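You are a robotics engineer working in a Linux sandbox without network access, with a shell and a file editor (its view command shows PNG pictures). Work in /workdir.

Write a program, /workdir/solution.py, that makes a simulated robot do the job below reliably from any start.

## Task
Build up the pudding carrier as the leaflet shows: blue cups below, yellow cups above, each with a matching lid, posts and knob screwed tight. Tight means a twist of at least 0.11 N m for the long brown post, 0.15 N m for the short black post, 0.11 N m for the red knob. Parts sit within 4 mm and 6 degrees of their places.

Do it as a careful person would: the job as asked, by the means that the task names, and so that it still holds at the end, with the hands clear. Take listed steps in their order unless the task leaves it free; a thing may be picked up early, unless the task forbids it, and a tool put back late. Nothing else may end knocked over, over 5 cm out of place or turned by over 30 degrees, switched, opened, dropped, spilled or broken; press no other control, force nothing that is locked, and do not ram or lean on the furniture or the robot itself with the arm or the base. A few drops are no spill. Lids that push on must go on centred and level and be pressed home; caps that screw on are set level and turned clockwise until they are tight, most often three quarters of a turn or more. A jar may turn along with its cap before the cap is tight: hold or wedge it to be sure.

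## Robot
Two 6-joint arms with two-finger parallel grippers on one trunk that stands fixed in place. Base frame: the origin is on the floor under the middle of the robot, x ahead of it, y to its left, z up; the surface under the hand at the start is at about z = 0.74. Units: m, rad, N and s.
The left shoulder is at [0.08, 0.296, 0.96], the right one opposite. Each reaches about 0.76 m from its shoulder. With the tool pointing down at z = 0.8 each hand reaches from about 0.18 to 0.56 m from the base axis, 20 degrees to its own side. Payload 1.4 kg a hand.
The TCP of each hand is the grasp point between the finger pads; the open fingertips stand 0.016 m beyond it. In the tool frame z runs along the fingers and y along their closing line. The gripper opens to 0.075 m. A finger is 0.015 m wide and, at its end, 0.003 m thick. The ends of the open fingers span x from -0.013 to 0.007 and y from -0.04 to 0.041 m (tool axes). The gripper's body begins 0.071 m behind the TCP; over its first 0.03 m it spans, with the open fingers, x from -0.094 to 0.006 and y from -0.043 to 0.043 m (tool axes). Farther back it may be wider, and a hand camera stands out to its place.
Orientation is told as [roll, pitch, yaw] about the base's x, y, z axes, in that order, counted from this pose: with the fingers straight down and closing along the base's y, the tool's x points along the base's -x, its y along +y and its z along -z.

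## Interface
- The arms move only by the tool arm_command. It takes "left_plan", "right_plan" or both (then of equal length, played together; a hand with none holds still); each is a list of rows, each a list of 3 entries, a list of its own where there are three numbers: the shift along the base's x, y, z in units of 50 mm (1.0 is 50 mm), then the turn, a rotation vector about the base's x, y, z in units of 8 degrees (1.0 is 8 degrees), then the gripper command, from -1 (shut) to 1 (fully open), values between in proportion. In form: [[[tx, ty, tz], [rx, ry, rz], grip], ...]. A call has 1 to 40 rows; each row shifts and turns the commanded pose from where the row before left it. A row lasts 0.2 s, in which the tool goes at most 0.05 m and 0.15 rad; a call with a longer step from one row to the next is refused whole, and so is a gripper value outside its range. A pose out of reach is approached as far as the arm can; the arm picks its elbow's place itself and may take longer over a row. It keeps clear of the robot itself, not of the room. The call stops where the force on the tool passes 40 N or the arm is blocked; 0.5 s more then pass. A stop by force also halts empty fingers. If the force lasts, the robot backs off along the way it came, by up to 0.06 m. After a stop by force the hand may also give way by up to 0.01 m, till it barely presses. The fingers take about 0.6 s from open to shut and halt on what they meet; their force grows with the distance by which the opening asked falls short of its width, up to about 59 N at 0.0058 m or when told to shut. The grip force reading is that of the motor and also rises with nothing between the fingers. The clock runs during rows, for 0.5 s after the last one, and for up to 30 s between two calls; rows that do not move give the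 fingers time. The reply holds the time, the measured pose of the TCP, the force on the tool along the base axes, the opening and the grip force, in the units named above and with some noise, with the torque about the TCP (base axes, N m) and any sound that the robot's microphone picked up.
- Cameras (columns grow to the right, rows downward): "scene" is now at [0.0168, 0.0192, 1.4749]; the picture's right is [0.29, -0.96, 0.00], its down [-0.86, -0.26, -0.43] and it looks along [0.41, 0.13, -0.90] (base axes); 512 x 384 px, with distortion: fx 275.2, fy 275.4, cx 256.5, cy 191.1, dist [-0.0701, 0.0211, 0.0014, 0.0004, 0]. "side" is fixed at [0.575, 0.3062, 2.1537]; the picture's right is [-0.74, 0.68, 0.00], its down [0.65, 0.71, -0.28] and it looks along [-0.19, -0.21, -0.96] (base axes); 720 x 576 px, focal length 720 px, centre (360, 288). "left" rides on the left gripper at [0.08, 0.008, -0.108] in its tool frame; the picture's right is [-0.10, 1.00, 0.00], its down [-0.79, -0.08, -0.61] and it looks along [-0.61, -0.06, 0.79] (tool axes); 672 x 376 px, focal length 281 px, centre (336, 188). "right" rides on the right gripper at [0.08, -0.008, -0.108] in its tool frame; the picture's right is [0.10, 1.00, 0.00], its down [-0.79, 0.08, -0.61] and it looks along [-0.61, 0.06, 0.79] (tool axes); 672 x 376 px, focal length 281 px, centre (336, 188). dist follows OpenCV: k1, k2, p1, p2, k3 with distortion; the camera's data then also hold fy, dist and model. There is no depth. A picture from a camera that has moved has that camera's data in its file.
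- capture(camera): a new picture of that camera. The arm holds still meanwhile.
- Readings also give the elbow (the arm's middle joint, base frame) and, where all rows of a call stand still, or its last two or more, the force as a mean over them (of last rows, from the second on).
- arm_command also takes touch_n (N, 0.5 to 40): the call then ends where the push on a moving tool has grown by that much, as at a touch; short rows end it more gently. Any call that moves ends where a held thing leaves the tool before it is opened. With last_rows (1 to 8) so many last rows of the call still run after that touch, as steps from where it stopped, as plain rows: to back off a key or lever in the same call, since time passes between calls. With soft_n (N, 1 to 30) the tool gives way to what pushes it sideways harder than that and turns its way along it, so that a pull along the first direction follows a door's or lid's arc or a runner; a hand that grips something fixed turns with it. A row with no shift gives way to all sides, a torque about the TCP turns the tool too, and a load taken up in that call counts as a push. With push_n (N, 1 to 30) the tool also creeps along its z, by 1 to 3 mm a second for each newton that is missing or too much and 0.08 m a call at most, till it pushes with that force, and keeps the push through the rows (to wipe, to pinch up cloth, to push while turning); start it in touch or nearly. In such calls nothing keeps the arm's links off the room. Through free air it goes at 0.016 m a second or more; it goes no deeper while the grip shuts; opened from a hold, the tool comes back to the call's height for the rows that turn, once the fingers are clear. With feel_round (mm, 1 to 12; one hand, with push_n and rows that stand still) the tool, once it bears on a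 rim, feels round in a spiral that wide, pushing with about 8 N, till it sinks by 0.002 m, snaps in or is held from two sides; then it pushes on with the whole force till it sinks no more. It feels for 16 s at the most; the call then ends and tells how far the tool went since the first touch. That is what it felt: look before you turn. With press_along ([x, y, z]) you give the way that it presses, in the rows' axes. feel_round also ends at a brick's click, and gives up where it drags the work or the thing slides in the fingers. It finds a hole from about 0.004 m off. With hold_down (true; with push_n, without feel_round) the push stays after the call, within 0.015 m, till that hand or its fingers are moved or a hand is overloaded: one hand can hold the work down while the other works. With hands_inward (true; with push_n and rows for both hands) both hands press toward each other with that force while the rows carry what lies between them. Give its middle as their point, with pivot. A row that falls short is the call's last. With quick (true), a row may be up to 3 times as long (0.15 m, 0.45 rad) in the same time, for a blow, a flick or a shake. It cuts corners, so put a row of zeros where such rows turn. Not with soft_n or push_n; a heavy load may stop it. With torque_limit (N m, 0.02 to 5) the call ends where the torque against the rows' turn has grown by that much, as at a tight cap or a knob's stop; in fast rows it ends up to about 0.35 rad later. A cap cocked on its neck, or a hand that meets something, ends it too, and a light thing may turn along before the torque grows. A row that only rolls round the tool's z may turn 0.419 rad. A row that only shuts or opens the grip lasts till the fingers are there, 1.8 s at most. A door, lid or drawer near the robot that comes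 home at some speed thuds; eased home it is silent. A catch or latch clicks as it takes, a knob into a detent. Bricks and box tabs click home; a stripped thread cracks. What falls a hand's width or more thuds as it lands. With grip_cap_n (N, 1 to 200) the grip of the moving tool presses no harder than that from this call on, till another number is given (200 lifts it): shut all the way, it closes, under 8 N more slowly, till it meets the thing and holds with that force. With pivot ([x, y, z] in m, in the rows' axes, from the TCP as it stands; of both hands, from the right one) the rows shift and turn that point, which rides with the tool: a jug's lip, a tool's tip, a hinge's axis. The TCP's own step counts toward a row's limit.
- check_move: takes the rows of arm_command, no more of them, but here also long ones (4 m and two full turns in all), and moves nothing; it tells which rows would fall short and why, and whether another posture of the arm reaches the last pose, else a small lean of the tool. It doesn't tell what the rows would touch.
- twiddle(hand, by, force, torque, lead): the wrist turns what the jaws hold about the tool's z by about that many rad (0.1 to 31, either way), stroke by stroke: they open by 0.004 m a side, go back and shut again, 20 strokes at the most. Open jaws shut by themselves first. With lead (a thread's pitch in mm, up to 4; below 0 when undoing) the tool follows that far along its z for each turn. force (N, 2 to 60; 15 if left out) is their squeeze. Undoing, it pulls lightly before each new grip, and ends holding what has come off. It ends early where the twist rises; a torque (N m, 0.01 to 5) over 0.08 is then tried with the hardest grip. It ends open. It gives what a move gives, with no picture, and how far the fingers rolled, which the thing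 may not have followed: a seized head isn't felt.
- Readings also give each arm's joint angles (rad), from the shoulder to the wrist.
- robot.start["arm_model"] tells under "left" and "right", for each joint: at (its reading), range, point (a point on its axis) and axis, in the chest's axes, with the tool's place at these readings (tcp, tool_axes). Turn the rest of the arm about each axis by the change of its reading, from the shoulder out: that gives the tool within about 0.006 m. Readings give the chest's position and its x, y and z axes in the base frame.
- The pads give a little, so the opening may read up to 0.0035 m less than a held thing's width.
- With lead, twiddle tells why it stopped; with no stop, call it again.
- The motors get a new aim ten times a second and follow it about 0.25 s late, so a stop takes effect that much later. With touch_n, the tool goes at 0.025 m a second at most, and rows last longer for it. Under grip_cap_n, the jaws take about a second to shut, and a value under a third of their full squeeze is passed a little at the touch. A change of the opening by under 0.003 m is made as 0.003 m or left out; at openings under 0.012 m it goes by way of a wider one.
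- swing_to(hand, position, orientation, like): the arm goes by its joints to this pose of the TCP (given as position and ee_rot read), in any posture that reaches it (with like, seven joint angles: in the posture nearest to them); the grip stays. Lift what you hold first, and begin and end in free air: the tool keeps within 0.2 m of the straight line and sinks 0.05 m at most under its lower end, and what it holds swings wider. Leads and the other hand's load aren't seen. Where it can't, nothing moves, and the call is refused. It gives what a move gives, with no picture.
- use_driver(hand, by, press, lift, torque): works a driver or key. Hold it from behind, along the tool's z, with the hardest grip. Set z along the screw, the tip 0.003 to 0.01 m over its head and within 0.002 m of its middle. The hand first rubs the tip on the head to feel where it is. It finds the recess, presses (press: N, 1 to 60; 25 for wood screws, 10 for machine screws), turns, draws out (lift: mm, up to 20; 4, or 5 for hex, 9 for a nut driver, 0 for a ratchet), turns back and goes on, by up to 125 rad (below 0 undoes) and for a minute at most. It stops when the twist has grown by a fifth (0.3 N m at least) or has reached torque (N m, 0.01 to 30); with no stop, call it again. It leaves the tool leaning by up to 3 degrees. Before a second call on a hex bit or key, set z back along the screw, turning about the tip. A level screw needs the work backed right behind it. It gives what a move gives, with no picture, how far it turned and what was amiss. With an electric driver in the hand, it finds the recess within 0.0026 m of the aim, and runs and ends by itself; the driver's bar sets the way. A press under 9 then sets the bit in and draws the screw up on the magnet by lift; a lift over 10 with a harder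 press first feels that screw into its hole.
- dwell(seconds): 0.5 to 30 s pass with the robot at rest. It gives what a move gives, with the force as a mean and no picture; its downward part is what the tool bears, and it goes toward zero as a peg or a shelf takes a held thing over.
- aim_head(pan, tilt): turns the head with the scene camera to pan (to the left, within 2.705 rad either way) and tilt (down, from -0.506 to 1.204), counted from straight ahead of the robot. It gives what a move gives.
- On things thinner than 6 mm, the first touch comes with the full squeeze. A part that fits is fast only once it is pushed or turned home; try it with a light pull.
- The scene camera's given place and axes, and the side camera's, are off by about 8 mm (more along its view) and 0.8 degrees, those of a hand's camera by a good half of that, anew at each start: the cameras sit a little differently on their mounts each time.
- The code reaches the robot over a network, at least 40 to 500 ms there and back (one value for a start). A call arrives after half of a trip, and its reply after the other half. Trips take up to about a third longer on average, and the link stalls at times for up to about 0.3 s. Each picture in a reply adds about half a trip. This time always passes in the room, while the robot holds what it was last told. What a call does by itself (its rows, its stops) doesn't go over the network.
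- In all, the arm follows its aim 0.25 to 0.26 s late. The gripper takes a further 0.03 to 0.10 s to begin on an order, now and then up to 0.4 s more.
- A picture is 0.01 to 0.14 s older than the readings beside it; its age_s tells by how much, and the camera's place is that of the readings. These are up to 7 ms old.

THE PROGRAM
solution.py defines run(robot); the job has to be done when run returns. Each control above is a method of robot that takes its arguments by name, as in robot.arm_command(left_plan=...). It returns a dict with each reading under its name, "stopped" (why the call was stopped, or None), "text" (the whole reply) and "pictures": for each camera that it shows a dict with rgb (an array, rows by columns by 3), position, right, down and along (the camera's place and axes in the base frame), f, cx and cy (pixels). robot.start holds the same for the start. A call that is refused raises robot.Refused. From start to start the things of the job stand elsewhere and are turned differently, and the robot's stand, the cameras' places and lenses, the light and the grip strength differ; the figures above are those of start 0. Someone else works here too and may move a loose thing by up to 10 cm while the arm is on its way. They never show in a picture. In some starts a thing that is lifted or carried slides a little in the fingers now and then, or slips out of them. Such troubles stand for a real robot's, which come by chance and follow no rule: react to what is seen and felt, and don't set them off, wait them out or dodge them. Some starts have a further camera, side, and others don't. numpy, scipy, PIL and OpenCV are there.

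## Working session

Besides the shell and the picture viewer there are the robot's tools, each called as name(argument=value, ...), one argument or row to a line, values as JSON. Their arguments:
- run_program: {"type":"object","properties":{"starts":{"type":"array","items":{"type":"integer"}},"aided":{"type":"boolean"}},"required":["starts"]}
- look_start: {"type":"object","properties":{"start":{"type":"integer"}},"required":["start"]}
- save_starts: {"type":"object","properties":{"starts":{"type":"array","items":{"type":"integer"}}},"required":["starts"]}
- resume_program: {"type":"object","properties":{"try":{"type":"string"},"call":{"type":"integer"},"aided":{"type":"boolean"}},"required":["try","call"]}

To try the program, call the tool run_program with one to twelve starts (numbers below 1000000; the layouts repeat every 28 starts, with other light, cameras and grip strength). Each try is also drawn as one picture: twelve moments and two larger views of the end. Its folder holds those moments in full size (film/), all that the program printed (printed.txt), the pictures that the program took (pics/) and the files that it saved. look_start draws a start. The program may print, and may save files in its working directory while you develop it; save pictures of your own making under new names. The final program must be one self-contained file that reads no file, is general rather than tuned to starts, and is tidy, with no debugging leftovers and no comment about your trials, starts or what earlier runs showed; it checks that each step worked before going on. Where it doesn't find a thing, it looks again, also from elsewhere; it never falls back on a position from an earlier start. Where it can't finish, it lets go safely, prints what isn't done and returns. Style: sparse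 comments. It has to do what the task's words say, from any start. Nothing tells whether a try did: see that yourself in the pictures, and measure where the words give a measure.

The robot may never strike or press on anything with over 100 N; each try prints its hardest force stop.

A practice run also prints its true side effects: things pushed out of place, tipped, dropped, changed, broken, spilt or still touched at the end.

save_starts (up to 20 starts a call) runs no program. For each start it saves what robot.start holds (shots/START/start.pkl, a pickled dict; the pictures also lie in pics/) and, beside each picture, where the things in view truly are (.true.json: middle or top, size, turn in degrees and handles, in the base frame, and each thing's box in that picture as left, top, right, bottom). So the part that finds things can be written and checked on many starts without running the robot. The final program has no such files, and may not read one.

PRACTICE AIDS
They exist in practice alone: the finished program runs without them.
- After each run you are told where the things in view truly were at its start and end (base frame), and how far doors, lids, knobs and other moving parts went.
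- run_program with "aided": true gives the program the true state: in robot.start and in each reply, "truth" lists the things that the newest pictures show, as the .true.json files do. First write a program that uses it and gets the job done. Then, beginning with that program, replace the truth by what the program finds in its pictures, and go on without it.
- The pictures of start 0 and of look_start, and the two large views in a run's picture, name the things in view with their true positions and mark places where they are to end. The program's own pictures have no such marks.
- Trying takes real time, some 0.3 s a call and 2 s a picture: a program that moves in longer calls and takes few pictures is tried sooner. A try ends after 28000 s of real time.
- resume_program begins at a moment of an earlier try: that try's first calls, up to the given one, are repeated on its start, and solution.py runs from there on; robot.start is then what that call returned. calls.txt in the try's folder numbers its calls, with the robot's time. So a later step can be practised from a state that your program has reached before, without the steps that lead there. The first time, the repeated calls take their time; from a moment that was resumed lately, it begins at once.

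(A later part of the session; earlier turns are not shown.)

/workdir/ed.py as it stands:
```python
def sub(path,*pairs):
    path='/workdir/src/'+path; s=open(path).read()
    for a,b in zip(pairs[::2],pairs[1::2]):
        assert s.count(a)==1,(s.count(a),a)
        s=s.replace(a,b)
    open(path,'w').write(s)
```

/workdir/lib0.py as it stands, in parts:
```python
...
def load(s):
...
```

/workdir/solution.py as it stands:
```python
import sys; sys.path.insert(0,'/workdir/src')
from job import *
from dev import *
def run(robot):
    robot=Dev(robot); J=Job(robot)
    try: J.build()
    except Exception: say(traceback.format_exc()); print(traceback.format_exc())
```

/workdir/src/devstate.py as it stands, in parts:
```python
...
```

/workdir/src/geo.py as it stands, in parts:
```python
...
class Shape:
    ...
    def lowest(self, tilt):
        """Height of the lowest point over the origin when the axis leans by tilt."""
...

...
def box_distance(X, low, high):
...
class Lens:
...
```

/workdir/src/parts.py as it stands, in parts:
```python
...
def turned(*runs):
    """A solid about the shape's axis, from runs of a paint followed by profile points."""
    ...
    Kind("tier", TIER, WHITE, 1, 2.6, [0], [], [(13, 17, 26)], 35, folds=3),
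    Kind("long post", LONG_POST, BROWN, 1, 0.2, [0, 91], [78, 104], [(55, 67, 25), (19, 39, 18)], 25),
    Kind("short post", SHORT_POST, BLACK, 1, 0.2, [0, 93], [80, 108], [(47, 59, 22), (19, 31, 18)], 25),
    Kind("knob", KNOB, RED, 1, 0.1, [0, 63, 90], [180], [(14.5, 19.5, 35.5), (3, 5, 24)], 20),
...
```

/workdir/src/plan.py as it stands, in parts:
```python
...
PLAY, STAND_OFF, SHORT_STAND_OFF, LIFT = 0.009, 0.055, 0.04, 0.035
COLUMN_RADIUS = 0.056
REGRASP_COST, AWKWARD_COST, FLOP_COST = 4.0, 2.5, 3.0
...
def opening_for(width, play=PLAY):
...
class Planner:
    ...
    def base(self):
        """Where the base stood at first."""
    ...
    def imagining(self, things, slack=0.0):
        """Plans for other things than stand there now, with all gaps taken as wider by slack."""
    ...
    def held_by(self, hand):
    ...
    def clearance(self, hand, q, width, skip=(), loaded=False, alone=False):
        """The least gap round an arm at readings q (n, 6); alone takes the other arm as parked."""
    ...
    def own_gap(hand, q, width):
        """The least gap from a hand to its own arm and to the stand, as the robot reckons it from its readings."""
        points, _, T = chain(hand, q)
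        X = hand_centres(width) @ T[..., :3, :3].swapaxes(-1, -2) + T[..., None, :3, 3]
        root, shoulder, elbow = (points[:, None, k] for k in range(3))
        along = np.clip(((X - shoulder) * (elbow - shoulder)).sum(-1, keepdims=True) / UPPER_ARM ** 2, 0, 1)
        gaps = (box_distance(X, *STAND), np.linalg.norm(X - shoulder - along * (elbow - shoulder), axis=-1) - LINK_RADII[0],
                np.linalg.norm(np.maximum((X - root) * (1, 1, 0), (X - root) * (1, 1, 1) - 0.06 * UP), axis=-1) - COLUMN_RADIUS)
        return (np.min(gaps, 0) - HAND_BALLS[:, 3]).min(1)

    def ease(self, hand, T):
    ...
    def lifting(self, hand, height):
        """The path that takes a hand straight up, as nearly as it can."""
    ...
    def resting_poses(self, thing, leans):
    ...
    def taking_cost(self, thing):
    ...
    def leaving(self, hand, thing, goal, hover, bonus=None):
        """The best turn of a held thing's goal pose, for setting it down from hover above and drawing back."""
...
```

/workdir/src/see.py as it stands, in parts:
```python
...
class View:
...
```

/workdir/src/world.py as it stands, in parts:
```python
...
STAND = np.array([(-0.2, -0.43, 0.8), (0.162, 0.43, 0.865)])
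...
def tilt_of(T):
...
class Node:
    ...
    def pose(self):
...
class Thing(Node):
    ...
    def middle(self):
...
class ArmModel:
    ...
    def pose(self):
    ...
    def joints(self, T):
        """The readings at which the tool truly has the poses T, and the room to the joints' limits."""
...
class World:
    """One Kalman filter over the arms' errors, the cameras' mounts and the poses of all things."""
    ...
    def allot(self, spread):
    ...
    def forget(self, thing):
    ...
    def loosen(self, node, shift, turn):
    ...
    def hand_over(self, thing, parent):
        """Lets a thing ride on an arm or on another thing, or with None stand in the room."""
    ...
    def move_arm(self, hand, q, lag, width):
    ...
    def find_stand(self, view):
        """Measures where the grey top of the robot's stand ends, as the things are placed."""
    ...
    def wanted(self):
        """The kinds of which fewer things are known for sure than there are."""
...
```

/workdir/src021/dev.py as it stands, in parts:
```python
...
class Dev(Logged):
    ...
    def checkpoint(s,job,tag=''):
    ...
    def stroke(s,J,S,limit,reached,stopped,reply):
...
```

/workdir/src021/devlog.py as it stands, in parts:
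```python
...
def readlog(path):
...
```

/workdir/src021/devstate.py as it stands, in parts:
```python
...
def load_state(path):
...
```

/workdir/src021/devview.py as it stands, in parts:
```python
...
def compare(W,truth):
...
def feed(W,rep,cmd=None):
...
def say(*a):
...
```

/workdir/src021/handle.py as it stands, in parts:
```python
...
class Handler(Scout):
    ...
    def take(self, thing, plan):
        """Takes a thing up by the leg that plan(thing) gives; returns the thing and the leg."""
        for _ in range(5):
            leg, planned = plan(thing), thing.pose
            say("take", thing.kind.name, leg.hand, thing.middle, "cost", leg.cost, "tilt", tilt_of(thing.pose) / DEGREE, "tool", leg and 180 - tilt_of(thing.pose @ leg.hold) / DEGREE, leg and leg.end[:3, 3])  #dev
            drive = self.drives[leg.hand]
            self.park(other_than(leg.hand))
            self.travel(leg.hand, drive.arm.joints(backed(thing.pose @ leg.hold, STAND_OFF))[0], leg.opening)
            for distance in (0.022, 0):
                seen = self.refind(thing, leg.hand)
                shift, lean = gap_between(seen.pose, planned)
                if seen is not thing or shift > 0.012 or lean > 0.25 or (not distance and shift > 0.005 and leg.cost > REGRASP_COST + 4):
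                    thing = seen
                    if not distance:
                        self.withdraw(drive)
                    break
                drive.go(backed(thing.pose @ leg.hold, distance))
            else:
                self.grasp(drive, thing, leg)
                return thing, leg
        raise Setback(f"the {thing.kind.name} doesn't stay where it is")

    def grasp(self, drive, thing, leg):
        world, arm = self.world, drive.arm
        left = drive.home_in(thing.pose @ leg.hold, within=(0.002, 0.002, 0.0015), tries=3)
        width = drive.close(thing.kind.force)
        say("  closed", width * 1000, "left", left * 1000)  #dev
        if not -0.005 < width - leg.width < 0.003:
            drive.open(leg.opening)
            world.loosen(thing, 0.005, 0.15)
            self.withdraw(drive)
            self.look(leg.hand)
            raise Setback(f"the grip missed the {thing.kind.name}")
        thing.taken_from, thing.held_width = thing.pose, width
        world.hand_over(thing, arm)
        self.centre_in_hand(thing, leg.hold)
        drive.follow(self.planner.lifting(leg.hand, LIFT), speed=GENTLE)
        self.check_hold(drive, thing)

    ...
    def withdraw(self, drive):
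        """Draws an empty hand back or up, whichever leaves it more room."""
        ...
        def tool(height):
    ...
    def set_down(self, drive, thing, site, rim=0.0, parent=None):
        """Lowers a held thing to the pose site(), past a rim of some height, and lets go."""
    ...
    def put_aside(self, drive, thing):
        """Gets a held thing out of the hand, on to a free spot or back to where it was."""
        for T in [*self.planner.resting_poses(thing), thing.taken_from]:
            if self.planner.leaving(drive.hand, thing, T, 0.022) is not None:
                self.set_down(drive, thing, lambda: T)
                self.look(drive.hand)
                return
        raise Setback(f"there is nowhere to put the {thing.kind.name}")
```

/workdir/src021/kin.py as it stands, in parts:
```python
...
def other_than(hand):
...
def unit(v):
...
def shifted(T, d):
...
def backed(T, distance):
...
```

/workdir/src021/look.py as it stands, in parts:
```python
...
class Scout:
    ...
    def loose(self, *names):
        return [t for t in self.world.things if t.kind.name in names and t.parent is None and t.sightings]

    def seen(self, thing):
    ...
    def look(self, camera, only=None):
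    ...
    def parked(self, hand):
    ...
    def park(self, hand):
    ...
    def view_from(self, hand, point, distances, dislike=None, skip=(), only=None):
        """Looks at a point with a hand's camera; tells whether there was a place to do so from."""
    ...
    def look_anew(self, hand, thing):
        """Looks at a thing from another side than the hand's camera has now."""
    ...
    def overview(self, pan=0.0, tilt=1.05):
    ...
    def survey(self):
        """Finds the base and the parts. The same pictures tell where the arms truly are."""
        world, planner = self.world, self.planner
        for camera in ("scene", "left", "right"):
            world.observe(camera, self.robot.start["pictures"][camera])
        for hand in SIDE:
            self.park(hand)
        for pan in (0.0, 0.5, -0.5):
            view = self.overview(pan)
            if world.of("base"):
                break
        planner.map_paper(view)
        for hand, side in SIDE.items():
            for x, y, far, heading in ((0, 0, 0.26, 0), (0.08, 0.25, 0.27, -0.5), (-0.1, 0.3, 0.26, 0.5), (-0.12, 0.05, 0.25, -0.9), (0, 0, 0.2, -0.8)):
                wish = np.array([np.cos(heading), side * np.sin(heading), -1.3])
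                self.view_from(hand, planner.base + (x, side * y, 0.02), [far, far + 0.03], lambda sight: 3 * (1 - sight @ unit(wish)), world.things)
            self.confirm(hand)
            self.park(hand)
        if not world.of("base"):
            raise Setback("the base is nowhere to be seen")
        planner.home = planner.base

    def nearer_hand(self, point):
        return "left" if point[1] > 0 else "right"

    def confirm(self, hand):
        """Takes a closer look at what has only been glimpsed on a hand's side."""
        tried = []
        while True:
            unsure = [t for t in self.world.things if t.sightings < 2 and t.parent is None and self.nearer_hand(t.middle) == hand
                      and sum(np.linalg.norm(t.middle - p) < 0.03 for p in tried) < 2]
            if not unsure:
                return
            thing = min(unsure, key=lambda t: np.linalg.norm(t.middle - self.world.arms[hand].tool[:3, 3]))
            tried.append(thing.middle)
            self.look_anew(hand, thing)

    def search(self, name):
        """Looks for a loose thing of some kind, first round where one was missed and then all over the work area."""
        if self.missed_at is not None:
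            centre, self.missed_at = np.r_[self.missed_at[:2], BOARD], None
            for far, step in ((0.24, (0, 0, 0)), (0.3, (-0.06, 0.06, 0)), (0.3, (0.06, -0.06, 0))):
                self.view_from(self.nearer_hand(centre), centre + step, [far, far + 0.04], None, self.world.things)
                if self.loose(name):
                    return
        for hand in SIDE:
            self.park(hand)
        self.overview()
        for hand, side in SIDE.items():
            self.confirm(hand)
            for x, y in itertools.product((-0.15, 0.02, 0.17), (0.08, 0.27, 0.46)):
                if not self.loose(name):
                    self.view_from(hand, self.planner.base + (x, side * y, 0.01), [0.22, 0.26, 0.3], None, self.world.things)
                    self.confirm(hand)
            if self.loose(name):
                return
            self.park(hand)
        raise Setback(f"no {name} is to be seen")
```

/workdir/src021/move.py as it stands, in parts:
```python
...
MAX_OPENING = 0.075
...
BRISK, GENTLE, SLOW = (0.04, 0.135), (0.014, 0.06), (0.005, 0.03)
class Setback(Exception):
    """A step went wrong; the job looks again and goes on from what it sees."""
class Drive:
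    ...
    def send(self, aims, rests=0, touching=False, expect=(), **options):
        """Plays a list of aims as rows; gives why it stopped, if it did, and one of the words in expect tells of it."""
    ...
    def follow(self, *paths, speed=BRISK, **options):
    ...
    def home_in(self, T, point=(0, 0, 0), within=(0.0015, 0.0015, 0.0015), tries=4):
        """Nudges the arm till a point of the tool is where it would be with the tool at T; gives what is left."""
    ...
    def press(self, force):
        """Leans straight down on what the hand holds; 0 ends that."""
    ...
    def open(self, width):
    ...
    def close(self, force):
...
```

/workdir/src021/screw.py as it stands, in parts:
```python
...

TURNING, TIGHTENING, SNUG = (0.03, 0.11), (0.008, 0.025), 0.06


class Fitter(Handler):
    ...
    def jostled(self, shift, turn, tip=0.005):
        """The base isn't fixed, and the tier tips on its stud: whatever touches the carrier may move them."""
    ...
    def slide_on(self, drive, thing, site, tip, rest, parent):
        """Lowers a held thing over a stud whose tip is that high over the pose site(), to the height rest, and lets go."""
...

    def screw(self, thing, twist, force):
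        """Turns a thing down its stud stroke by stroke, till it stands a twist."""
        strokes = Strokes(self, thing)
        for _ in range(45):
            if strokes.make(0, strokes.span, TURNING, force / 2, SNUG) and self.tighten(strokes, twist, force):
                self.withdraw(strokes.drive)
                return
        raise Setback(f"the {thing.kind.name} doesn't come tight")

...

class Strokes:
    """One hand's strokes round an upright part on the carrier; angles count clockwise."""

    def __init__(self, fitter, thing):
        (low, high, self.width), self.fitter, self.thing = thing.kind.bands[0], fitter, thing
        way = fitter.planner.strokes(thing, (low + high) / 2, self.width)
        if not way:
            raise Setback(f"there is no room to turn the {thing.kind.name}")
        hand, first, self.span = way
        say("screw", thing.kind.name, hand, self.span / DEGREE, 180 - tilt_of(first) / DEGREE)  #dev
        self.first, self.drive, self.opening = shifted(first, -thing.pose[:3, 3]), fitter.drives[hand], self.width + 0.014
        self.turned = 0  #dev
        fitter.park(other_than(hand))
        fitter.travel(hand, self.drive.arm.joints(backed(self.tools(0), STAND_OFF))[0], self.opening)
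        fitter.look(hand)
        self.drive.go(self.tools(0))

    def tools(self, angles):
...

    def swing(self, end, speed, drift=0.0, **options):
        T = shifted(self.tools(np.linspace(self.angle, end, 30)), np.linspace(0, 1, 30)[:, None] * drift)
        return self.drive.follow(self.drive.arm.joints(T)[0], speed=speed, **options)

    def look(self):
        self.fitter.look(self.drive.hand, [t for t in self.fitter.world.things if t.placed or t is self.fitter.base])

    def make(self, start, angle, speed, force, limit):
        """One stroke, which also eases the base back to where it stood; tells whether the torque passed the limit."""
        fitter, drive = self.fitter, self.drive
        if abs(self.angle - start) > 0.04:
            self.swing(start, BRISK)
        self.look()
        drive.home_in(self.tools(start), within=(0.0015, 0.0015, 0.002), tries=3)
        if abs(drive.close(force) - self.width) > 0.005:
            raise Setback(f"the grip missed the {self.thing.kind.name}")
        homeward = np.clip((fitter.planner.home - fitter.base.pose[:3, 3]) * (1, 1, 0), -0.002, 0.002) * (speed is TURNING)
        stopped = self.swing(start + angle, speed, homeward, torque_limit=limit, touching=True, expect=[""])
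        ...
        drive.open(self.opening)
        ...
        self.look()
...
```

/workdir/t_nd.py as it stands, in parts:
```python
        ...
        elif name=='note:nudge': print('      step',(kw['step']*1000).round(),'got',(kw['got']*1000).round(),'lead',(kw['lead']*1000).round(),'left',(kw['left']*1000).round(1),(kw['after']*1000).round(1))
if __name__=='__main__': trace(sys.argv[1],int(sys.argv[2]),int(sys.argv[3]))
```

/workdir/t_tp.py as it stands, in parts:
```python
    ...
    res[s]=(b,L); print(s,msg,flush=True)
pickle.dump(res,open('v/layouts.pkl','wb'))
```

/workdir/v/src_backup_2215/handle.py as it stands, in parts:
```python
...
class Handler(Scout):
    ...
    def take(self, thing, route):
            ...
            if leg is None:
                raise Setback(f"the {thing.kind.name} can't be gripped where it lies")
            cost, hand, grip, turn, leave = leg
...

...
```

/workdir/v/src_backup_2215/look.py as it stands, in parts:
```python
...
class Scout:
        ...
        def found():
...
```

```bash
cd /workdir; python3 - <<'EOF'
from ed import sub
sub('plan.py','''        gaps = (box_distance(X, *STAND), np.linalg.norm(X - shoulder - along * (elbow - shoulder), axis=-1) - LINK_RADII[0],
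                np.linalg.norm(np.maximum((X - root) * (1, 1, 0), (X - root) * (1, 1, 1) - 0.06 * UP), axis=-1) - COLUMN_RADIUS)
        return (np.min(gaps, 0) - HAND_BALLS[:, 3]).min(1)
''','''        upper_arm = np.linalg.norm(X - shoulder - along * (elbow - shoulder), axis=-1) - LINK_RADII[0]
        column = box_distance(X, root - 0.1 * UP, root + 0.06 * UP) - COLUMN_RADIUS
        return (np.minimum.reduce([box_distance(X, *STAND), upper_arm, column]) - HAND_BALLS[:, 3]).min(1)
''')
sub('look.py',
'''t.kind.name in names and t.parent is None and t.sightings]''','''t.kind.name in names and t.loose and t.sightings]''',
'''        planner.home = planner.base
''','''        planner.home = planner.base
        world.find_stand(view)
        self.search(lambda: not world.wanted())
''',
'''        tried = []
        while True:
            unsure = [t for t in self.world.things if t.sightings < 2 and t.parent is None and self.nearer_hand(t.middle) == hand
''','''        tried = []
        for kind in KINDS.values():
            if len(self.world.of(kind.name)) > kind.count and self.loose(kind.name):
                min(self.loose(kind.name), key=lambda t: t.fit.score).sightings = 0
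        while True:
            unsure = [t for t in self.world.things if t.sightings < 2 and t.loose and self.nearer_hand(t.middle) == hand
''')
s=open('src/look.py').read(); s=s[:s.index('    def search(self, name)')]+'''    def search(self, found):
        """Looks round till found() holds: where a thing was missed, from the head, and then all over the work area."""
        if self.missed_at is not None:
            centre, self.missed_at = np.r_[self.missed_at[:2], BOARD], None
            for far, step in ((0.24, (0, 0, 0)), (0.3, (-0.06, 0.06, 0)), (0.3, (0.06, -0.06, 0))):
                if not found():
                    self.view_from(self.nearer_hand(centre), centre + step, [far, far + 0.04], None, self.world.things)
        if not found():
            for hand in SIDE:
                self.park(hand)
            self.overview()
        for hand, side in SIDE.items():
            spots = [(x, side * y, BOARD) for y in (0.06, 0.26, 0.46) for x in (0.19, 0.35, 0.5, 0.66)]
            for spot in [None, self.planner.base + 0.1 * UP, *spots]:
                if found():
                    return
                if spot is not None:
                    self.view_from(hand, np.array(spot), [0.22, 0.26, 0.3], None, self.world.things)
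                self.confirm(hand)
            self.park(hand)
'''
open('src/look.py','w').write(s)
sub('handle.py',
'''                if seen is not thing or shift > 0.012 or lean > 0.25 or (not distance and shift > 0.005 and leg.cost > REGRASP_COST + 4):
''','''                q = drive.arm.joints(seen.pose @ leg.hold)[0]
                if seen is not thing or shift > 0.012 or lean > 0.25 or self.planner.clearance(leg.hand, q[None], leg.opening, [seen])[0] < -0.0025:
''',
'''            world.loosen(thing, 0.005, 0.15)
''','''            world.loosen(thing, 0.005, 0.15)
            thing.sightings = int(bool(thing.kind.folds))
''',
'''        thing.taken_from, thing.held_width = thing.pose, width
''','''        thing.taken_from, thing.held_width, drive.load = thing.pose, width, thing.kind.weight
''',
'''        for T in [*self.planner.resting_poses(thing), thing.taken_from]:
            if self.planner.leaving(drive.hand, thing, T, 0.022) is not None:
                self.set_down(drive, thing, lambda: T)
                self.look(drive.hand)
                return
''','''        goals = sorted(self.planner.resting_poses(thing, thing.kind.releases), key=tilt_of) + [thing.taken_from]
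        for slack, T in itertools.product((0, 0.004), goals):
            with self.planner.imagining(None, slack):
                if self.planner.leaving(drive.hand, thing, T, 0.022) is not None:
                    self.set_down(drive, thing, lambda: T)
                    self.look(drive.hand)
                    return
''')
s=open('src/screw.py').read()
s=s.replace('''TURNING, TIGHTENING, SNUG = (0.03, 0.11), (0.008, 0.025), 0.06

''','''TURNING, TIGHTENING, SNUG = (0.03, 0.11), (0.008, 0.025), 0.07


class Twist:
    """The torque that a part needs and the one aimed at, the grip for it, and a push that keeps the base from turning.
    Each part gets less than the one under it, which would else turn on and take the tier along."""

    def __init__(self, needed, aimed, grip, push=0.0):
        self.needed, self.aimed, self.grip, self.push = needed, aimed, grip, push

''')
a,b=s.index('    def screw(self'),s.index('class Strokes')
s=s[:a]+'''    def screw(self, thing, site, twist):
        """Turns a thing down its stud to the pose site(), till it has stood the twist twice in a row."""
        strokes, torque = Strokes(self, thing), twist.aimed
        for attempt in range(12):
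            if strokes.run_down() < 0.7 and attempt:
                torque = max(0.92 * torque, twist.needed + 0.03)
            if all(strokes.make(strokes.span / 2 - 0.2, 0.4, TIGHTENING, twist.grip, torque, twist.push)[1] for _ in range(2)):
                if strokes.turned > 12 or (thing.pose - site())[2, 3] < 0.002:
                    self.withdraw(strokes.drive)
                    return
                strokes.undo(twist.grip)
        raise Setback(f"the {thing.kind.name} doesn't come tight")


'''+s[b:]
open('src/screw.py','w').write(s)
sub('screw.py',
'''        self.turned = 0  #dev
''','''        self.turned = 0.0
''','backed(self.tools(0), STAND_OFF)','backed(self.tools(0), SHORT_STAND_OFF)',
'''    def swing(self, end, speed, drift=0.0, **options):
        T = shifted(self.tools(np.linspace(self.angle, end, 30)), np.linspace(0, 1, 30)[:, None] * drift)
        return self.drive.follow(self.drive.arm.joints(T)[0], speed=speed, **options)
''','''    def swing(self, end, speed, **options):
        return self.drive.follow(self.drive.arm.joints(self.tools(np.linspace(self.angle, end, 30)))[0], speed=speed, **options)
''','''if t.placed or t is self.fitter.base]''','''if t.in_carrier]''')
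s=open('src/screw.py').read(); s=s[:s.index('    def make(self')]+'''    def make(self, start, angle, speed, force, limit, push=0.0):
        """One stroke; gives how far it went and whether the torque passed the limit."""
        fitter, drive = self.fitter, self.drive
        if abs(self.angle - start) > 0.04:
            self.swing(start, BRISK)
        self.look()
        drive.home_in(self.tools(start), within=(0.0015, 0.0015, 0.002), tries=3)
        if abs(drive.close(force) - self.width) > 0.005:
            raise Setback(f"the grip missed the {self.thing.kind.name}")
        if push:
            drive.press(push)
        stopped = self.swing(start + angle, speed, torque_limit=limit, touching=True, expect=[""])
        reached = self.angle - start
        reply = drive.reply  #dev
        self.turned += reached
        drive.open(self.opening)
        fitter.jostled(0.001, 0.012)
        fitter.world.loosen(self.thing, [0.0002, 0.0002, 0.0004], [0.003, 0.003, 0])
        self.look()
        fitter.robot.stroke(fitter, self, limit, reached, stopped, reply)  #dev
        return reached, bool(stopped) and "torque" in stopped

    def run_down(self):
        """Strokes with a grip so light that it slips before the base turns, till two in a row meet resistance; gives their sum."""
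        before, snug = self.turned, False
        for _ in range(20):
            reached, resisted = self.make(0, self.span, TURNING, 0.5 / self.width, SNUG)
            if snug and resisted and reached < 0.5:
                break
            snug = resisted
        return self.turned - before

    def undo(self, force):
        """Turns a part that binds high on its thread back off it."""
        for _ in range(int(self.turned / self.span) + 2):
            self.make(self.span, -self.span, TURNING, force, 0.5)
'''
open('src/screw.py','w').write(s)
EOF
cat > src/job.py <<'EOF'
from screw import *

SETBACKS = 14
SNUGLY, ALLOWED = (0.003, 4 * DEGREE), (0.004, 6 * DEGREE)


class Place:
    """A place in the carrier, on the thing in the place under it. rim: the height of a rim round it;
    tip: that of a stud through it; twist: how its part is tightened, if it is screwed."""

    def __init__(self, name, under=None, offset=(0, 0, 0), rim=0.0, tip=0.0, twist=None):
        self.name, self.under, self.offset, self.rim, self.tip, self.twist = name, under, offset, rim, tip, twist
        self.thing, self.tight, self.amiss, self.tries = None, False, False, 0

    def site(self):
        return (self.under.thing.pose if self.under.thing else self.under.site()) @ pose(None, self.offset)

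    @property
    def done(self):
        return self.thing is not None and (self.tight or not self.twist)

    def errors(self):
        """How far its thing is off sideways and in height, how it leans and, if that matters, how it is turned."""
        D, fold = inv(self.site()) @ self.thing.pose, 2 * np.pi / (self.thing.kind.folds or np.inf)
        turn = (np.arctan2(D[1, 0], D[0, 0]) + fold / 2) % fold - fold / 2 if fold else 0.0
        return np.array([np.hypot(*D[:2, 3]), D[2, 3], tilt_of(D), turn])

    def holds(self, distance, angle):
        aside, above, lean, turn = np.abs(self.errors())
        return aside < distance and above < (distance - 0.0005 if self.done else 0.008) and max(lean, turn) < angle


def leaflet(base):
    """The places in the order of the leaflet, those of a kind together."""
    def level(colour, plate, height):
        cups = [Place(colour + " cup", plate, (*centre / 1000, height), rim=0.0065) for centre in RING_CENTRES]
        return cups + [Place(colour + " lid", cup, (0, 0, 0.036), rim=0.006) for cup in cups]

    tier = Place("tier", base, (0, 0, 0.085), tip=0.032)
    return [Place("long post", base, (0, 0, 0.013), tip=0.012, twist=Twist(0.11, 0.25, 60, push=8)), *level("blue", base, 0.013),
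            tier, *level("yellow", tier, 0.003),
            Place("short post", base, (0, 0, 0.105), tip=0.012, twist=Twist(0.15, 0.2, 60)),
            Place("knob", base, (0, 0, 0.169), tip=0.012, twist=Twist(0.11, 0.16, 32))]


class Job(Fitter):
    def __init__(self, robot):
        super().__init__(robot)
        self.ground = Place("base")
        self.places, self.reachable = leaflet(self.ground), {}
        self.inspected = True

    def next_place(self):
        """Of the places of a kind, the far ones are filled first."""
        empty = [p for p in self.places if not p.done]
        return max((p for p in empty if p.name == empty[0].name), key=lambda p: p.site()[0, 3], default=None)

    def spare_parts(self):
        return self.loose(*(p.name for p in self.places if not p.thing))

    def from_post(self, thing):
        return np.hypot(*(thing.middle - self.base.middle)[:2])

    def outlook(self, thing):
        """The last place that a thing may go to, and the things as they will stand by then."""
        empty = [p for p in self.places if not p.thing]
        last = max(i for i, p in enumerate(empty) if p.name == thing.kind.name)
        return empty[last].site(), self.world.things + [Thing(KINDS[p.name], p.site(), None) for p in empty[:last]]

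    def gets_cut_off(self, thing):
        """Whether the growing carrier would make a thing harder to get at than it is now."""
        goal, later = self.outlook(thing)
        known = np.linalg.norm(thing.middle - self.reachable.get(thing, 0)) < 0.01
        if known or self.from_post(thing) > 0.25 or len(later) == len(self.world.things):
            return False
        with self.planner.imagining(later, -0.002):
            then = self.planner.route(thing, goal).cost
        if then > REGRASP_COST + 1 and self.planner.route(thing, goal, later).cost + 1 < then:
            return True
        if np.isfinite(then):
            self.reachable[thing] = thing.middle
        return False

    def look_ahead(self, place):
        """Puts aside what lies on the carrier and what the carrier would put out of reach."""
        for thing in sorted(self.spare_parts(), key=lambda t: -t.middle[2]):
            if thing in self.world.things:
                if self.from_post(thing) < BASE.radius and thing.kind.name != place.name or self.gets_cut_off(thing):
                    say("stage", thing.kind.name, thing.middle)  #dev
                    self.move_aside(thing)

    def move_aside(self, thing):
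        thing, leg = self.take(thing, lambda t: self.route(t, *self.outlook(t)))
        self.set_down(self.drives[leg.hand], thing, lambda: leg.end)
        self.look(leg.hand)

    def route(self, thing, goal, later=None):
        leg = self.planner.route(thing, goal, later)
        if not leg:
            self.make_room(thing, goal)
            raise Setback(f"the {thing.kind.name} can't be gripped where it lies")
        return leg

    def make_room(self, thing, goal):
        """For a thing that no grip reaches: looks again, moves what is in the way, or else makes do with less room."""
        hand = self.nearer_hand(thing.middle)
        if self.planner.clearance(hand, self.world.arms[hand].q[None], MAX_OPENING)[0] < 0.005:
            self.withdraw(self.drives[hand])
        self.look_anew(hand, thing)
        if thing not in self.world.things or self.planner.route(thing, goal):
            return
        for other in sorted(self.spare_parts(), key=lambda t: np.linalg.norm(t.middle - thing.middle)):
            if other is not thing and cdist([other.middle], [thing.middle, goal[:3, 3]]).min() < other.shape.radius + 0.13:
                with self.planner.imagining([t for t in self.world.things if t is not other]):
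                    in_the_way = self.planner.route(thing, goal)
                if in_the_way and self.planner.route(other, *self.outlook(other)):
                    self.move_aside(other)
                    return
        self.planner.slack = min(self.planner.slack + 0.002, 0.006)

    def choose(self, place):
        """The loose part that is best brought to a place."""
        self.search(lambda: self.loose(place.name))
        things = sorted(self.loose(place.name), key=lambda t: (self.from_post(t) > BASE.radius, self.planner.taking_cost(t)))
        if not things:
            raise Setback(f"no {place.name} is to be seen")
        return next((t for t in things[:-1] if self.planner.route(t, place.site())), things[-1])

    def bring(self, place):
        """Gets a part into a hand, held so that it can be left at its place."""
        for _ in range(5):
            goal = place.site()
            thing, leg = self.take(self.choose(place), lambda t: self.route(t, goal))
            if leg.end is goal:
                return self.drives[leg.hand], thing
            self.set_down(self.drives[leg.hand], thing, lambda: leg.end)
            self.look(leg.hand)
        raise Setback(f"the {place.name} can't be got into the right grip")

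    def fill(self, place):
        drive, thing = self.bring(place)
        if place.tip:
            self.slide_on(drive, thing, place.site, place.tip, 0.0037 if place.twist else 0, place.under.thing)
        else:
            self.set_down(drive, thing, place.site, place.rim, place.under.thing)
            self.jostled(0.0005, 0.005, 0.05)
            if not place.under.thing.kind.folds:
                self.world.loosen(place.under.thing, [0.0007, 0.0007, 0], 0)
        place.thing, place.tries, self.planner.slack = thing, place.tries + 1, 0.0
        self.look(drive.hand)
        say("  set", place.name, self.seen(thing), getattr(thing.fit, "score", 0), place.errors() * (1000, 1000, 57.3, 57.3), (thing.pose - place.site())[:3, 3] * 1000)  #dev
        if not self.sits(place, SNUGLY if place.tries < 3 else ALLOWED, [drive.hand] * 2):
            self.vacate(place)
            raise Setback(f"the {place.name} doesn't sit in its place")

    def sits(self, place, limits, hands):
        """Whether a part is seen to sit in its place, in the last picture or in a new one from each of some hands."""
        thing = place.thing
        for hand in [None, *hands]:
            if hand:
                self.look_anew(hand, thing)
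                say("  again", place.name, self.seen(thing), getattr(thing.fit, "score", 0), place.errors() * (1000, 1000, 57.3, 57.3))  #dev
            if self.seen(thing) and place.holds(*limits):
                self.seat(place)
                return True
        return False

    def seat(self, place):
        """What sits in its place is level, and a stud centres it."""
        sideways, height = 0.0004 if place.tip else 1, 0.0005 if place.done else 1
        self.world.pin(place.thing, place.under.thing, pose(None, place.offset), [sideways, sideways, height, 0.006, 0.006, 9])
        place.thing.settled, place.amiss = True, False

    def vacate(self, place):
        """A part that is out of its place counts as loose again, and so does what is on it."""
        for above in self.places:
            if above.under is place and above.thing:
                self.vacate(above)
        thing, place.thing, place.tight = place.thing, None, False
        self.world.hand_over(thing, None)
        if thing.seen_at < self.world.clock - 2:
            self.missed_at = thing.middle
            self.world.forget(thing)

    def covered(self, place):
        """Whether a part is fixed, or shut in by the tier."""
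        tier = next(p for p in self.places if p.name == "tier")
        return place.tip or tier.thing and self.places.index(place) < self.places.index(tier)

    def inspect(self):
        """Looks the carrier over from both sides, and more closely at whatever seems amiss."""
        filled = [p for p in self.places if p.thing]
        top = np.r_[self.base.middle[:2], max((p.thing.middle[2] for p in filled if p.rim), default=BOARD)]
        for hand, side in SIDE.items():
            self.park(other_than(hand))
            self.view_from(hand, top, [0.2, 0.24], lambda sight: 4 * (1 - sight @ unit((0.5, -0.7 * side, -0.8))), self.world.things)
        say("inspect", [(p.name, p.thing.misses, self.world.clock - p.thing.seen_at, (p.errors() * (1000, 1000, 57.3, 57.3)).round(1).tolist()) for p in filled])  #dev
        for place in filled:
            thing = place.thing
            if thing and (thing.misses > 1 or not place.holds(*ALLOWED)):
                hand, thing.misses, thing.settled = self.nearer_hand(thing.middle - self.base.middle), 0, bool(place.tip)
                if self.sits(place, ALLOWED, [hand, other_than(hand), hand]) or thing.misses < 2 and place.holds(*ALLOWED):
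                    thing.settled = True
                elif self.covered(place):
                    place.amiss = True
                else:
                    self.vacate(place)
                thing.misses = 0

    def recover(self):
        """Empties the hands and gets them clear."""
        for hand, drive in self.drives.items():
            thing = self.planner.held_by(hand)
            if thing:
                drive.send([], 3, touching=True, expect=[""])
                self.look(hand)
                if self.seen(thing) or drive.arm.width > thing.held_width - 0.004:
                    drive.follow(self.planner.lifting(hand, LIFT), speed=GENTLE, touching=True)
                    self.put_aside(drive, thing)
                    continue
                self.missed_at = thing.middle
                self.world.forget(thing)
            if drive.grip == -1:
                drive.open(opening_for(drive.arm.width))
            if self.planner.clearance(hand, drive.arm.q[None], drive.arm.width)[0] < 0.012:
                self.withdraw(drive)

    def step(self):
        """Does the next thing that there is to do; tells whether there was one."""
        if self.ground.thing is None:
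            self.survey()
            self.ground.thing = self.base
            return True
        place = self.next_place()
        if not self.inspected or any(p.thing and p.thing.misses > 5 and not p.amiss for p in self.places):
            self.inspected = True
            self.inspect()
        elif place is None:
            return False
        elif place.thing is None:
            self.search(lambda: self.missed_at is None or not self.world.wanted())
            self.look_ahead(place)
            self.fill(place)
            self.inspected = not (place.rim and self.next_place() and self.next_place().tip)
        else:
            self.screw(place.thing, place.site, place.twist)
            place.tight = True
            self.seat(place)
            self.inspected = self.next_place() is not None
        return True

    def build(self):
        troubled, setbacks = False, 0
        while setbacks < SETBACKS:
            try:
                if troubled:
                    near = any(np.linalg.norm((arm.tool[:3, 3] - self.planner.base)[:2]) < 0.16 for arm in self.world.arms.values())
                    self.inspected &= not (near and any(p.thing and p.rim for p in self.places))
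                    self.recover()
                troubled = False
                if not self.step():
                    break
                self.robot.checkpoint(self)  #dev
            except (Setback, self.robot.Refused) as setback:
                print("Setback:", setback)
                say("SETBACK", setback)  #dev
                troubled, setbacks = True, setbacks + 1

    def finish(self):
        """Leaves the hands empty and clear, and tells what isn't done."""
        for action in (self.recover, *(lambda hand=hand: self.park(hand) for hand in SIDE)):
            with contextlib.suppress(Setback, self.robot.Refused):
                action()
        undone = [f"the {p.name} is " + ("not tight" if p.thing and not p.done else "not in its place")
                  for p in self.places if not p.done or p.amiss]
        print("Not done: " + "; ".join(undone) if undone else "The pudding carrier is built.")


def run(robot):
    job = Job(robot)
    try:
        job.build()
    finally:
        job.finish()
EOF
cat > stub.py <<'EOF'
import sys; sys.path.insert(0,'/workdir/src')
import job
from dev import *
def run(robot):
    try: job.run(Dev(robot))
    except Exception: say(traceback.format_exc()); print(traceback.format_exc())
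EOF
python3 -c "
import sys; sys.path.insert(0,'src'); import job"
```

```text
(no output)
```

```bash
cd /workdir; python3 - <<'EOF'
from ed import sub
sub('job.py',
'''        return next((t for t in things[:-1] if self.planner.route(t, place.site())), things[-1])
''','''        return next((t for t in things if len(things) > 1 and self.planner.route(t, place.site())), things[0])
''',
'''        """Whether a part is fixed, or shut in by the tier."""
        tier = next(p for p in self.places if p.name == "tier")
        return place.tip or tier.thing and self.places.index(place) < self.places.index(tier)
''','''        """Whether a part is screwed tight or shut in by later ones."""
        return place.tight or any(p.thing for p in self.places[self.places.index(place) + 1:] if place.tip or p.name == "tier")
''',
'''            self.search(lambda: self.missed_at is None or not self.world.wanted())
''','''            if self.missed_at is not None:
                self.search(lambda: not self.world.wanted())
''',
'''        troubled, setbacks = False, 0
        while setbacks < SETBACKS:
            try:''','''        troubled = False
        for _ in range(STEPS):
            try:''',
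'''                troubled, setbacks = True, setbacks + 1
''','''                troubled = True
''','SETBACKS = 14','STEPS = 40')
EOF
cat > t_p1.py <<'EOF'
import sys; sys.path.insert(0,'src')
import devview; devview.say=lambda *a:None
from job import *; from devview import *; from lib0 import load
import time
np.set_printoptions(precision=2,suppress=True,linewidth=200)
LAY=pickle.load(open('v/layouts.pkl','rb'))
def desc(t): return '%s(%.2f,%.2f t%.0f)'%(t.kind.name,*t.middle[:2],np.degrees(tilt_of(t.T)))
def build(s):
    d,truth=load(s); b,L=LAY[s]
    W=World(); feed(W,d)
    def add(n,T): t=Thing(KINDS[n],T,W.allot(np.eye(6)*1e-8)); t.sightings=3; W.things.append(t); return t
    add('base',pose(None,(*b,BOARD)))
    for n,T in L:
        T=shifted(T,UP*max(0,TABLE-T[2,3]-KINDS[n].shape.lowest(tilt_of(T)))); add(n,T)
    return W,b
class Sim(Job):
    def __init__(s,W,P):
        s.world,s.planner=W,P; P.world=W; P.slack=0.; s.ground=Place('base'); s.ground.thing=s.base; s.places=leaflet(s.ground); s.reachable={}; s.res=[]; s.missed_at=None
        for h in SIDE: W.move_arm(h,P.parked[h],np.zeros(6),.075)
    def look_anew(s,*a): pass
    def put(s,t,leg):
        t.T=leg.end
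        if len(t.kind.releases)>len(t.kind.leans) and tilt_of(t.T)>.1: t.T=pose(None,(*t.middle[:2],BOARD)); s.res.append('FLOP')
    def move_aside(s,t):
        leg=s.route(t,*s.outlook(t)); s.res.append('STAGE %s %.1f;'%(desc(t),leg.cost)); s.put(t,leg)
    def go(s):
        fails=0
        while (p:=s.next_place()) and fails<5:
            try:
                s.look_ahead(p); out=''; show=False
                for i in range(5):
                    t=s.choose(p); g=p.site(); out=out or desc(t); leg=s.route(t,g)
                    out+=' %.1f%s'%(leg.cost,leg.hand[0]); show|=leg.cost>7.5
                    if leg.end is g: break
                    s.put(t,leg); out+='>t%.0f'%np.degrees(tilt_of(t.T))
                if show: s.res.append(out+';')
                t.T=g; s.world.hand_over(t,p.under.thing); p.thing=t; p.tight=True; s.planner.slack=0.
                if p.twist:
                    lo,hi,w=t.kind.bands[0]; way=s.planner.strokes(t,(lo+hi)/2,w)
                    if not way or way[2]<2.3: s.res.append('SPAN %s %s;'%(p.name,way and round(way[2]*57.3)))
            except Setback as e: s.res.append('SETBACK %s slack %.0f;'%(e,s.planner.slack*1000)); fails+=1
if __name__=='__main__':
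  P=None
  for s in map(int,sys.argv[1:]):
    W,b=build(s); t0=time.time(); P=P or Planner(W); J=Sim(W,P); J.go()
    print(s,b,'%.0fs'%(time.time()-t0),' '.join(J.res),flush=True)
EOF
(timeout 560 python3 t_p1.py 0 1 10 14 25 2 4 5 8 > v/p1a.txt 2>&1 &  timeout 560 python3 t_p1.py 13 22 11 23 3 6 7 9 12 15 > v/p1b.txt 2>&1; wait); cat v/p1a.txt v/p1b.txt
```

```text
0 [0.38 0.1 ] 33s 
1 [0.53 0.05] 109s SETBACK the long post can't be gripped where it lies slack 2; long post(0.69,0.12 t90) 11.3l>t91 0.8l; SPAN short post 120; SPAN knob 125;
10 [0.38 0.  ] 99s STAGE short post(0.21,-0.05 t93) 6.7; FLOP yellow lid(0.19,0.33 t37) 13.6l>t0 0.5l; knob(0.18,-0.15 t63) 10.2r>t0 0.2l;
14 [0.48 0.05] 48s knob(0.35,-0.40 t180) 10.0r>t90 0.5r; SPAN knob 125;
25 [0.38 0.  ] 51s 
2 [0.53 0.  ] 76s STAGE blue cup(0.71,0.03 t88) 10.0; STAGE short post(0.41,-0.03 t93) 6.8; SPAN long post 125; SPAN short post 125; SPAN knob 125;
4 [ 0.48 -0.05] 41s long post(0.65,-0.06 t102) 9.0r>t91 0.9r; SPAN knob 125;
5 [0.53 0.  ] 79s STAGE short post(0.69,0.08 t106) 10.4; SPAN long post 125; SPAN short post 125; SPAN knob 125;
13 [ 0.53 -0.05] 63s STAGE short post(0.61,-0.21 t92) 8.0; long post(0.67,0.07 t75) 8.0r>t0 0.1r; SPAN short post 120; SPAN knob 125;
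22 [ 0.53 -0.1 ] 82s STAGE yellow cup(0.71,-0.05 t88) 9.4; STAGE short post(0.49,0.02 t92) 7.3; SPAN knob 125;
11 [0.43 0.  ] 29s SPAN knob 125;
23 [0.43 0.  ] 63s STAGE short post(0.55,0.07 t84) 5.5; SPAN knob 125;
```

```bash
cd /workdir; cp stub.py solution.py; cat > t_fs.py <<'EOF'
import sys,glob; sys.path.insert(0,'/workdir/src')
from devstate import *; from devview import *
for s in (0,6,9,12,15,18,20,25):
    run='019_start%d'%s; L=[x for x in readlog('runs/'+run) if not x[0].startswith('note')]
    n=next(i for i,x in enumerate(L) if x[0]=='capture' and x[1]['camera']=='scene')
    f=sorted(glob.glob('runs/%s/w/*.pkl'%run)); f=[x for x in f if int(x[-8:-4])<36][-1]
    W=load_state(f)[0]; W.stand=STAND.copy(); p=pic(L[n][2]['pictures']['scene'])
    view=View(p,Lens(p)); view.camera=W.head; W.find_stand(view)
    out,_=compare(W,L[0][2]['truth']); near=[o for o in out if o[1] is not None and o[4].sightings>1]
    print(s,'front %.1f'%((W.stand[1,0]-.162)*1000),'gauge',np.median([o[1] for o in near],0).round(1))
EOF
python3 t_fs.py
```

```text
0 front 5.5 gauge [ 7.2 -2.3 -0.2]
6 front 0.0 gauge [ 1.7 -2.7 -0.1]
9 front -6.0 gauge [-6.2 -3.2 -0.2]
12 front 5.0 gauge [-8.2 -3.4  0. ]
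15 front 9.0 gauge [-2.8 -4.1 -0. ]
18 front 5.5 gauge [ 5.1 -1.5 -0. ]
20 front -10.5 gauge [-12.4  -1.8   0. ]
25 front 1.5 gauge [-9.4 -2.3 -0. ]
```

```bash
cd /workdir && wc -l src/*.py && cat stub.py
```

```text
    80 src/body.py
    34 src/dev.py
    26 src/devlog.py
    15 src/devstate.py
    34 src/devview.py
    28 src/exp0.py
   203 src/geo.py
   130 src/geo_old.py
   134 src/handle.py
   284 src/job.py
   188 src/kin.py
   124 src/look.py
   164 src/move.py
    54 src/parts.py
   385 src/plan.py
   128 src/screw.py
   176 src/see.py
    94 src/see0.py
   498 src/world.py
  2779 total
import sys; sys.path.insert(0,'/workdir/src')
import job
from dev import *
def run(robot):
    try: job.run(Dev(robot))
    except Exception: say(traceback.format_exc()); print(traceback.format_exc())
```

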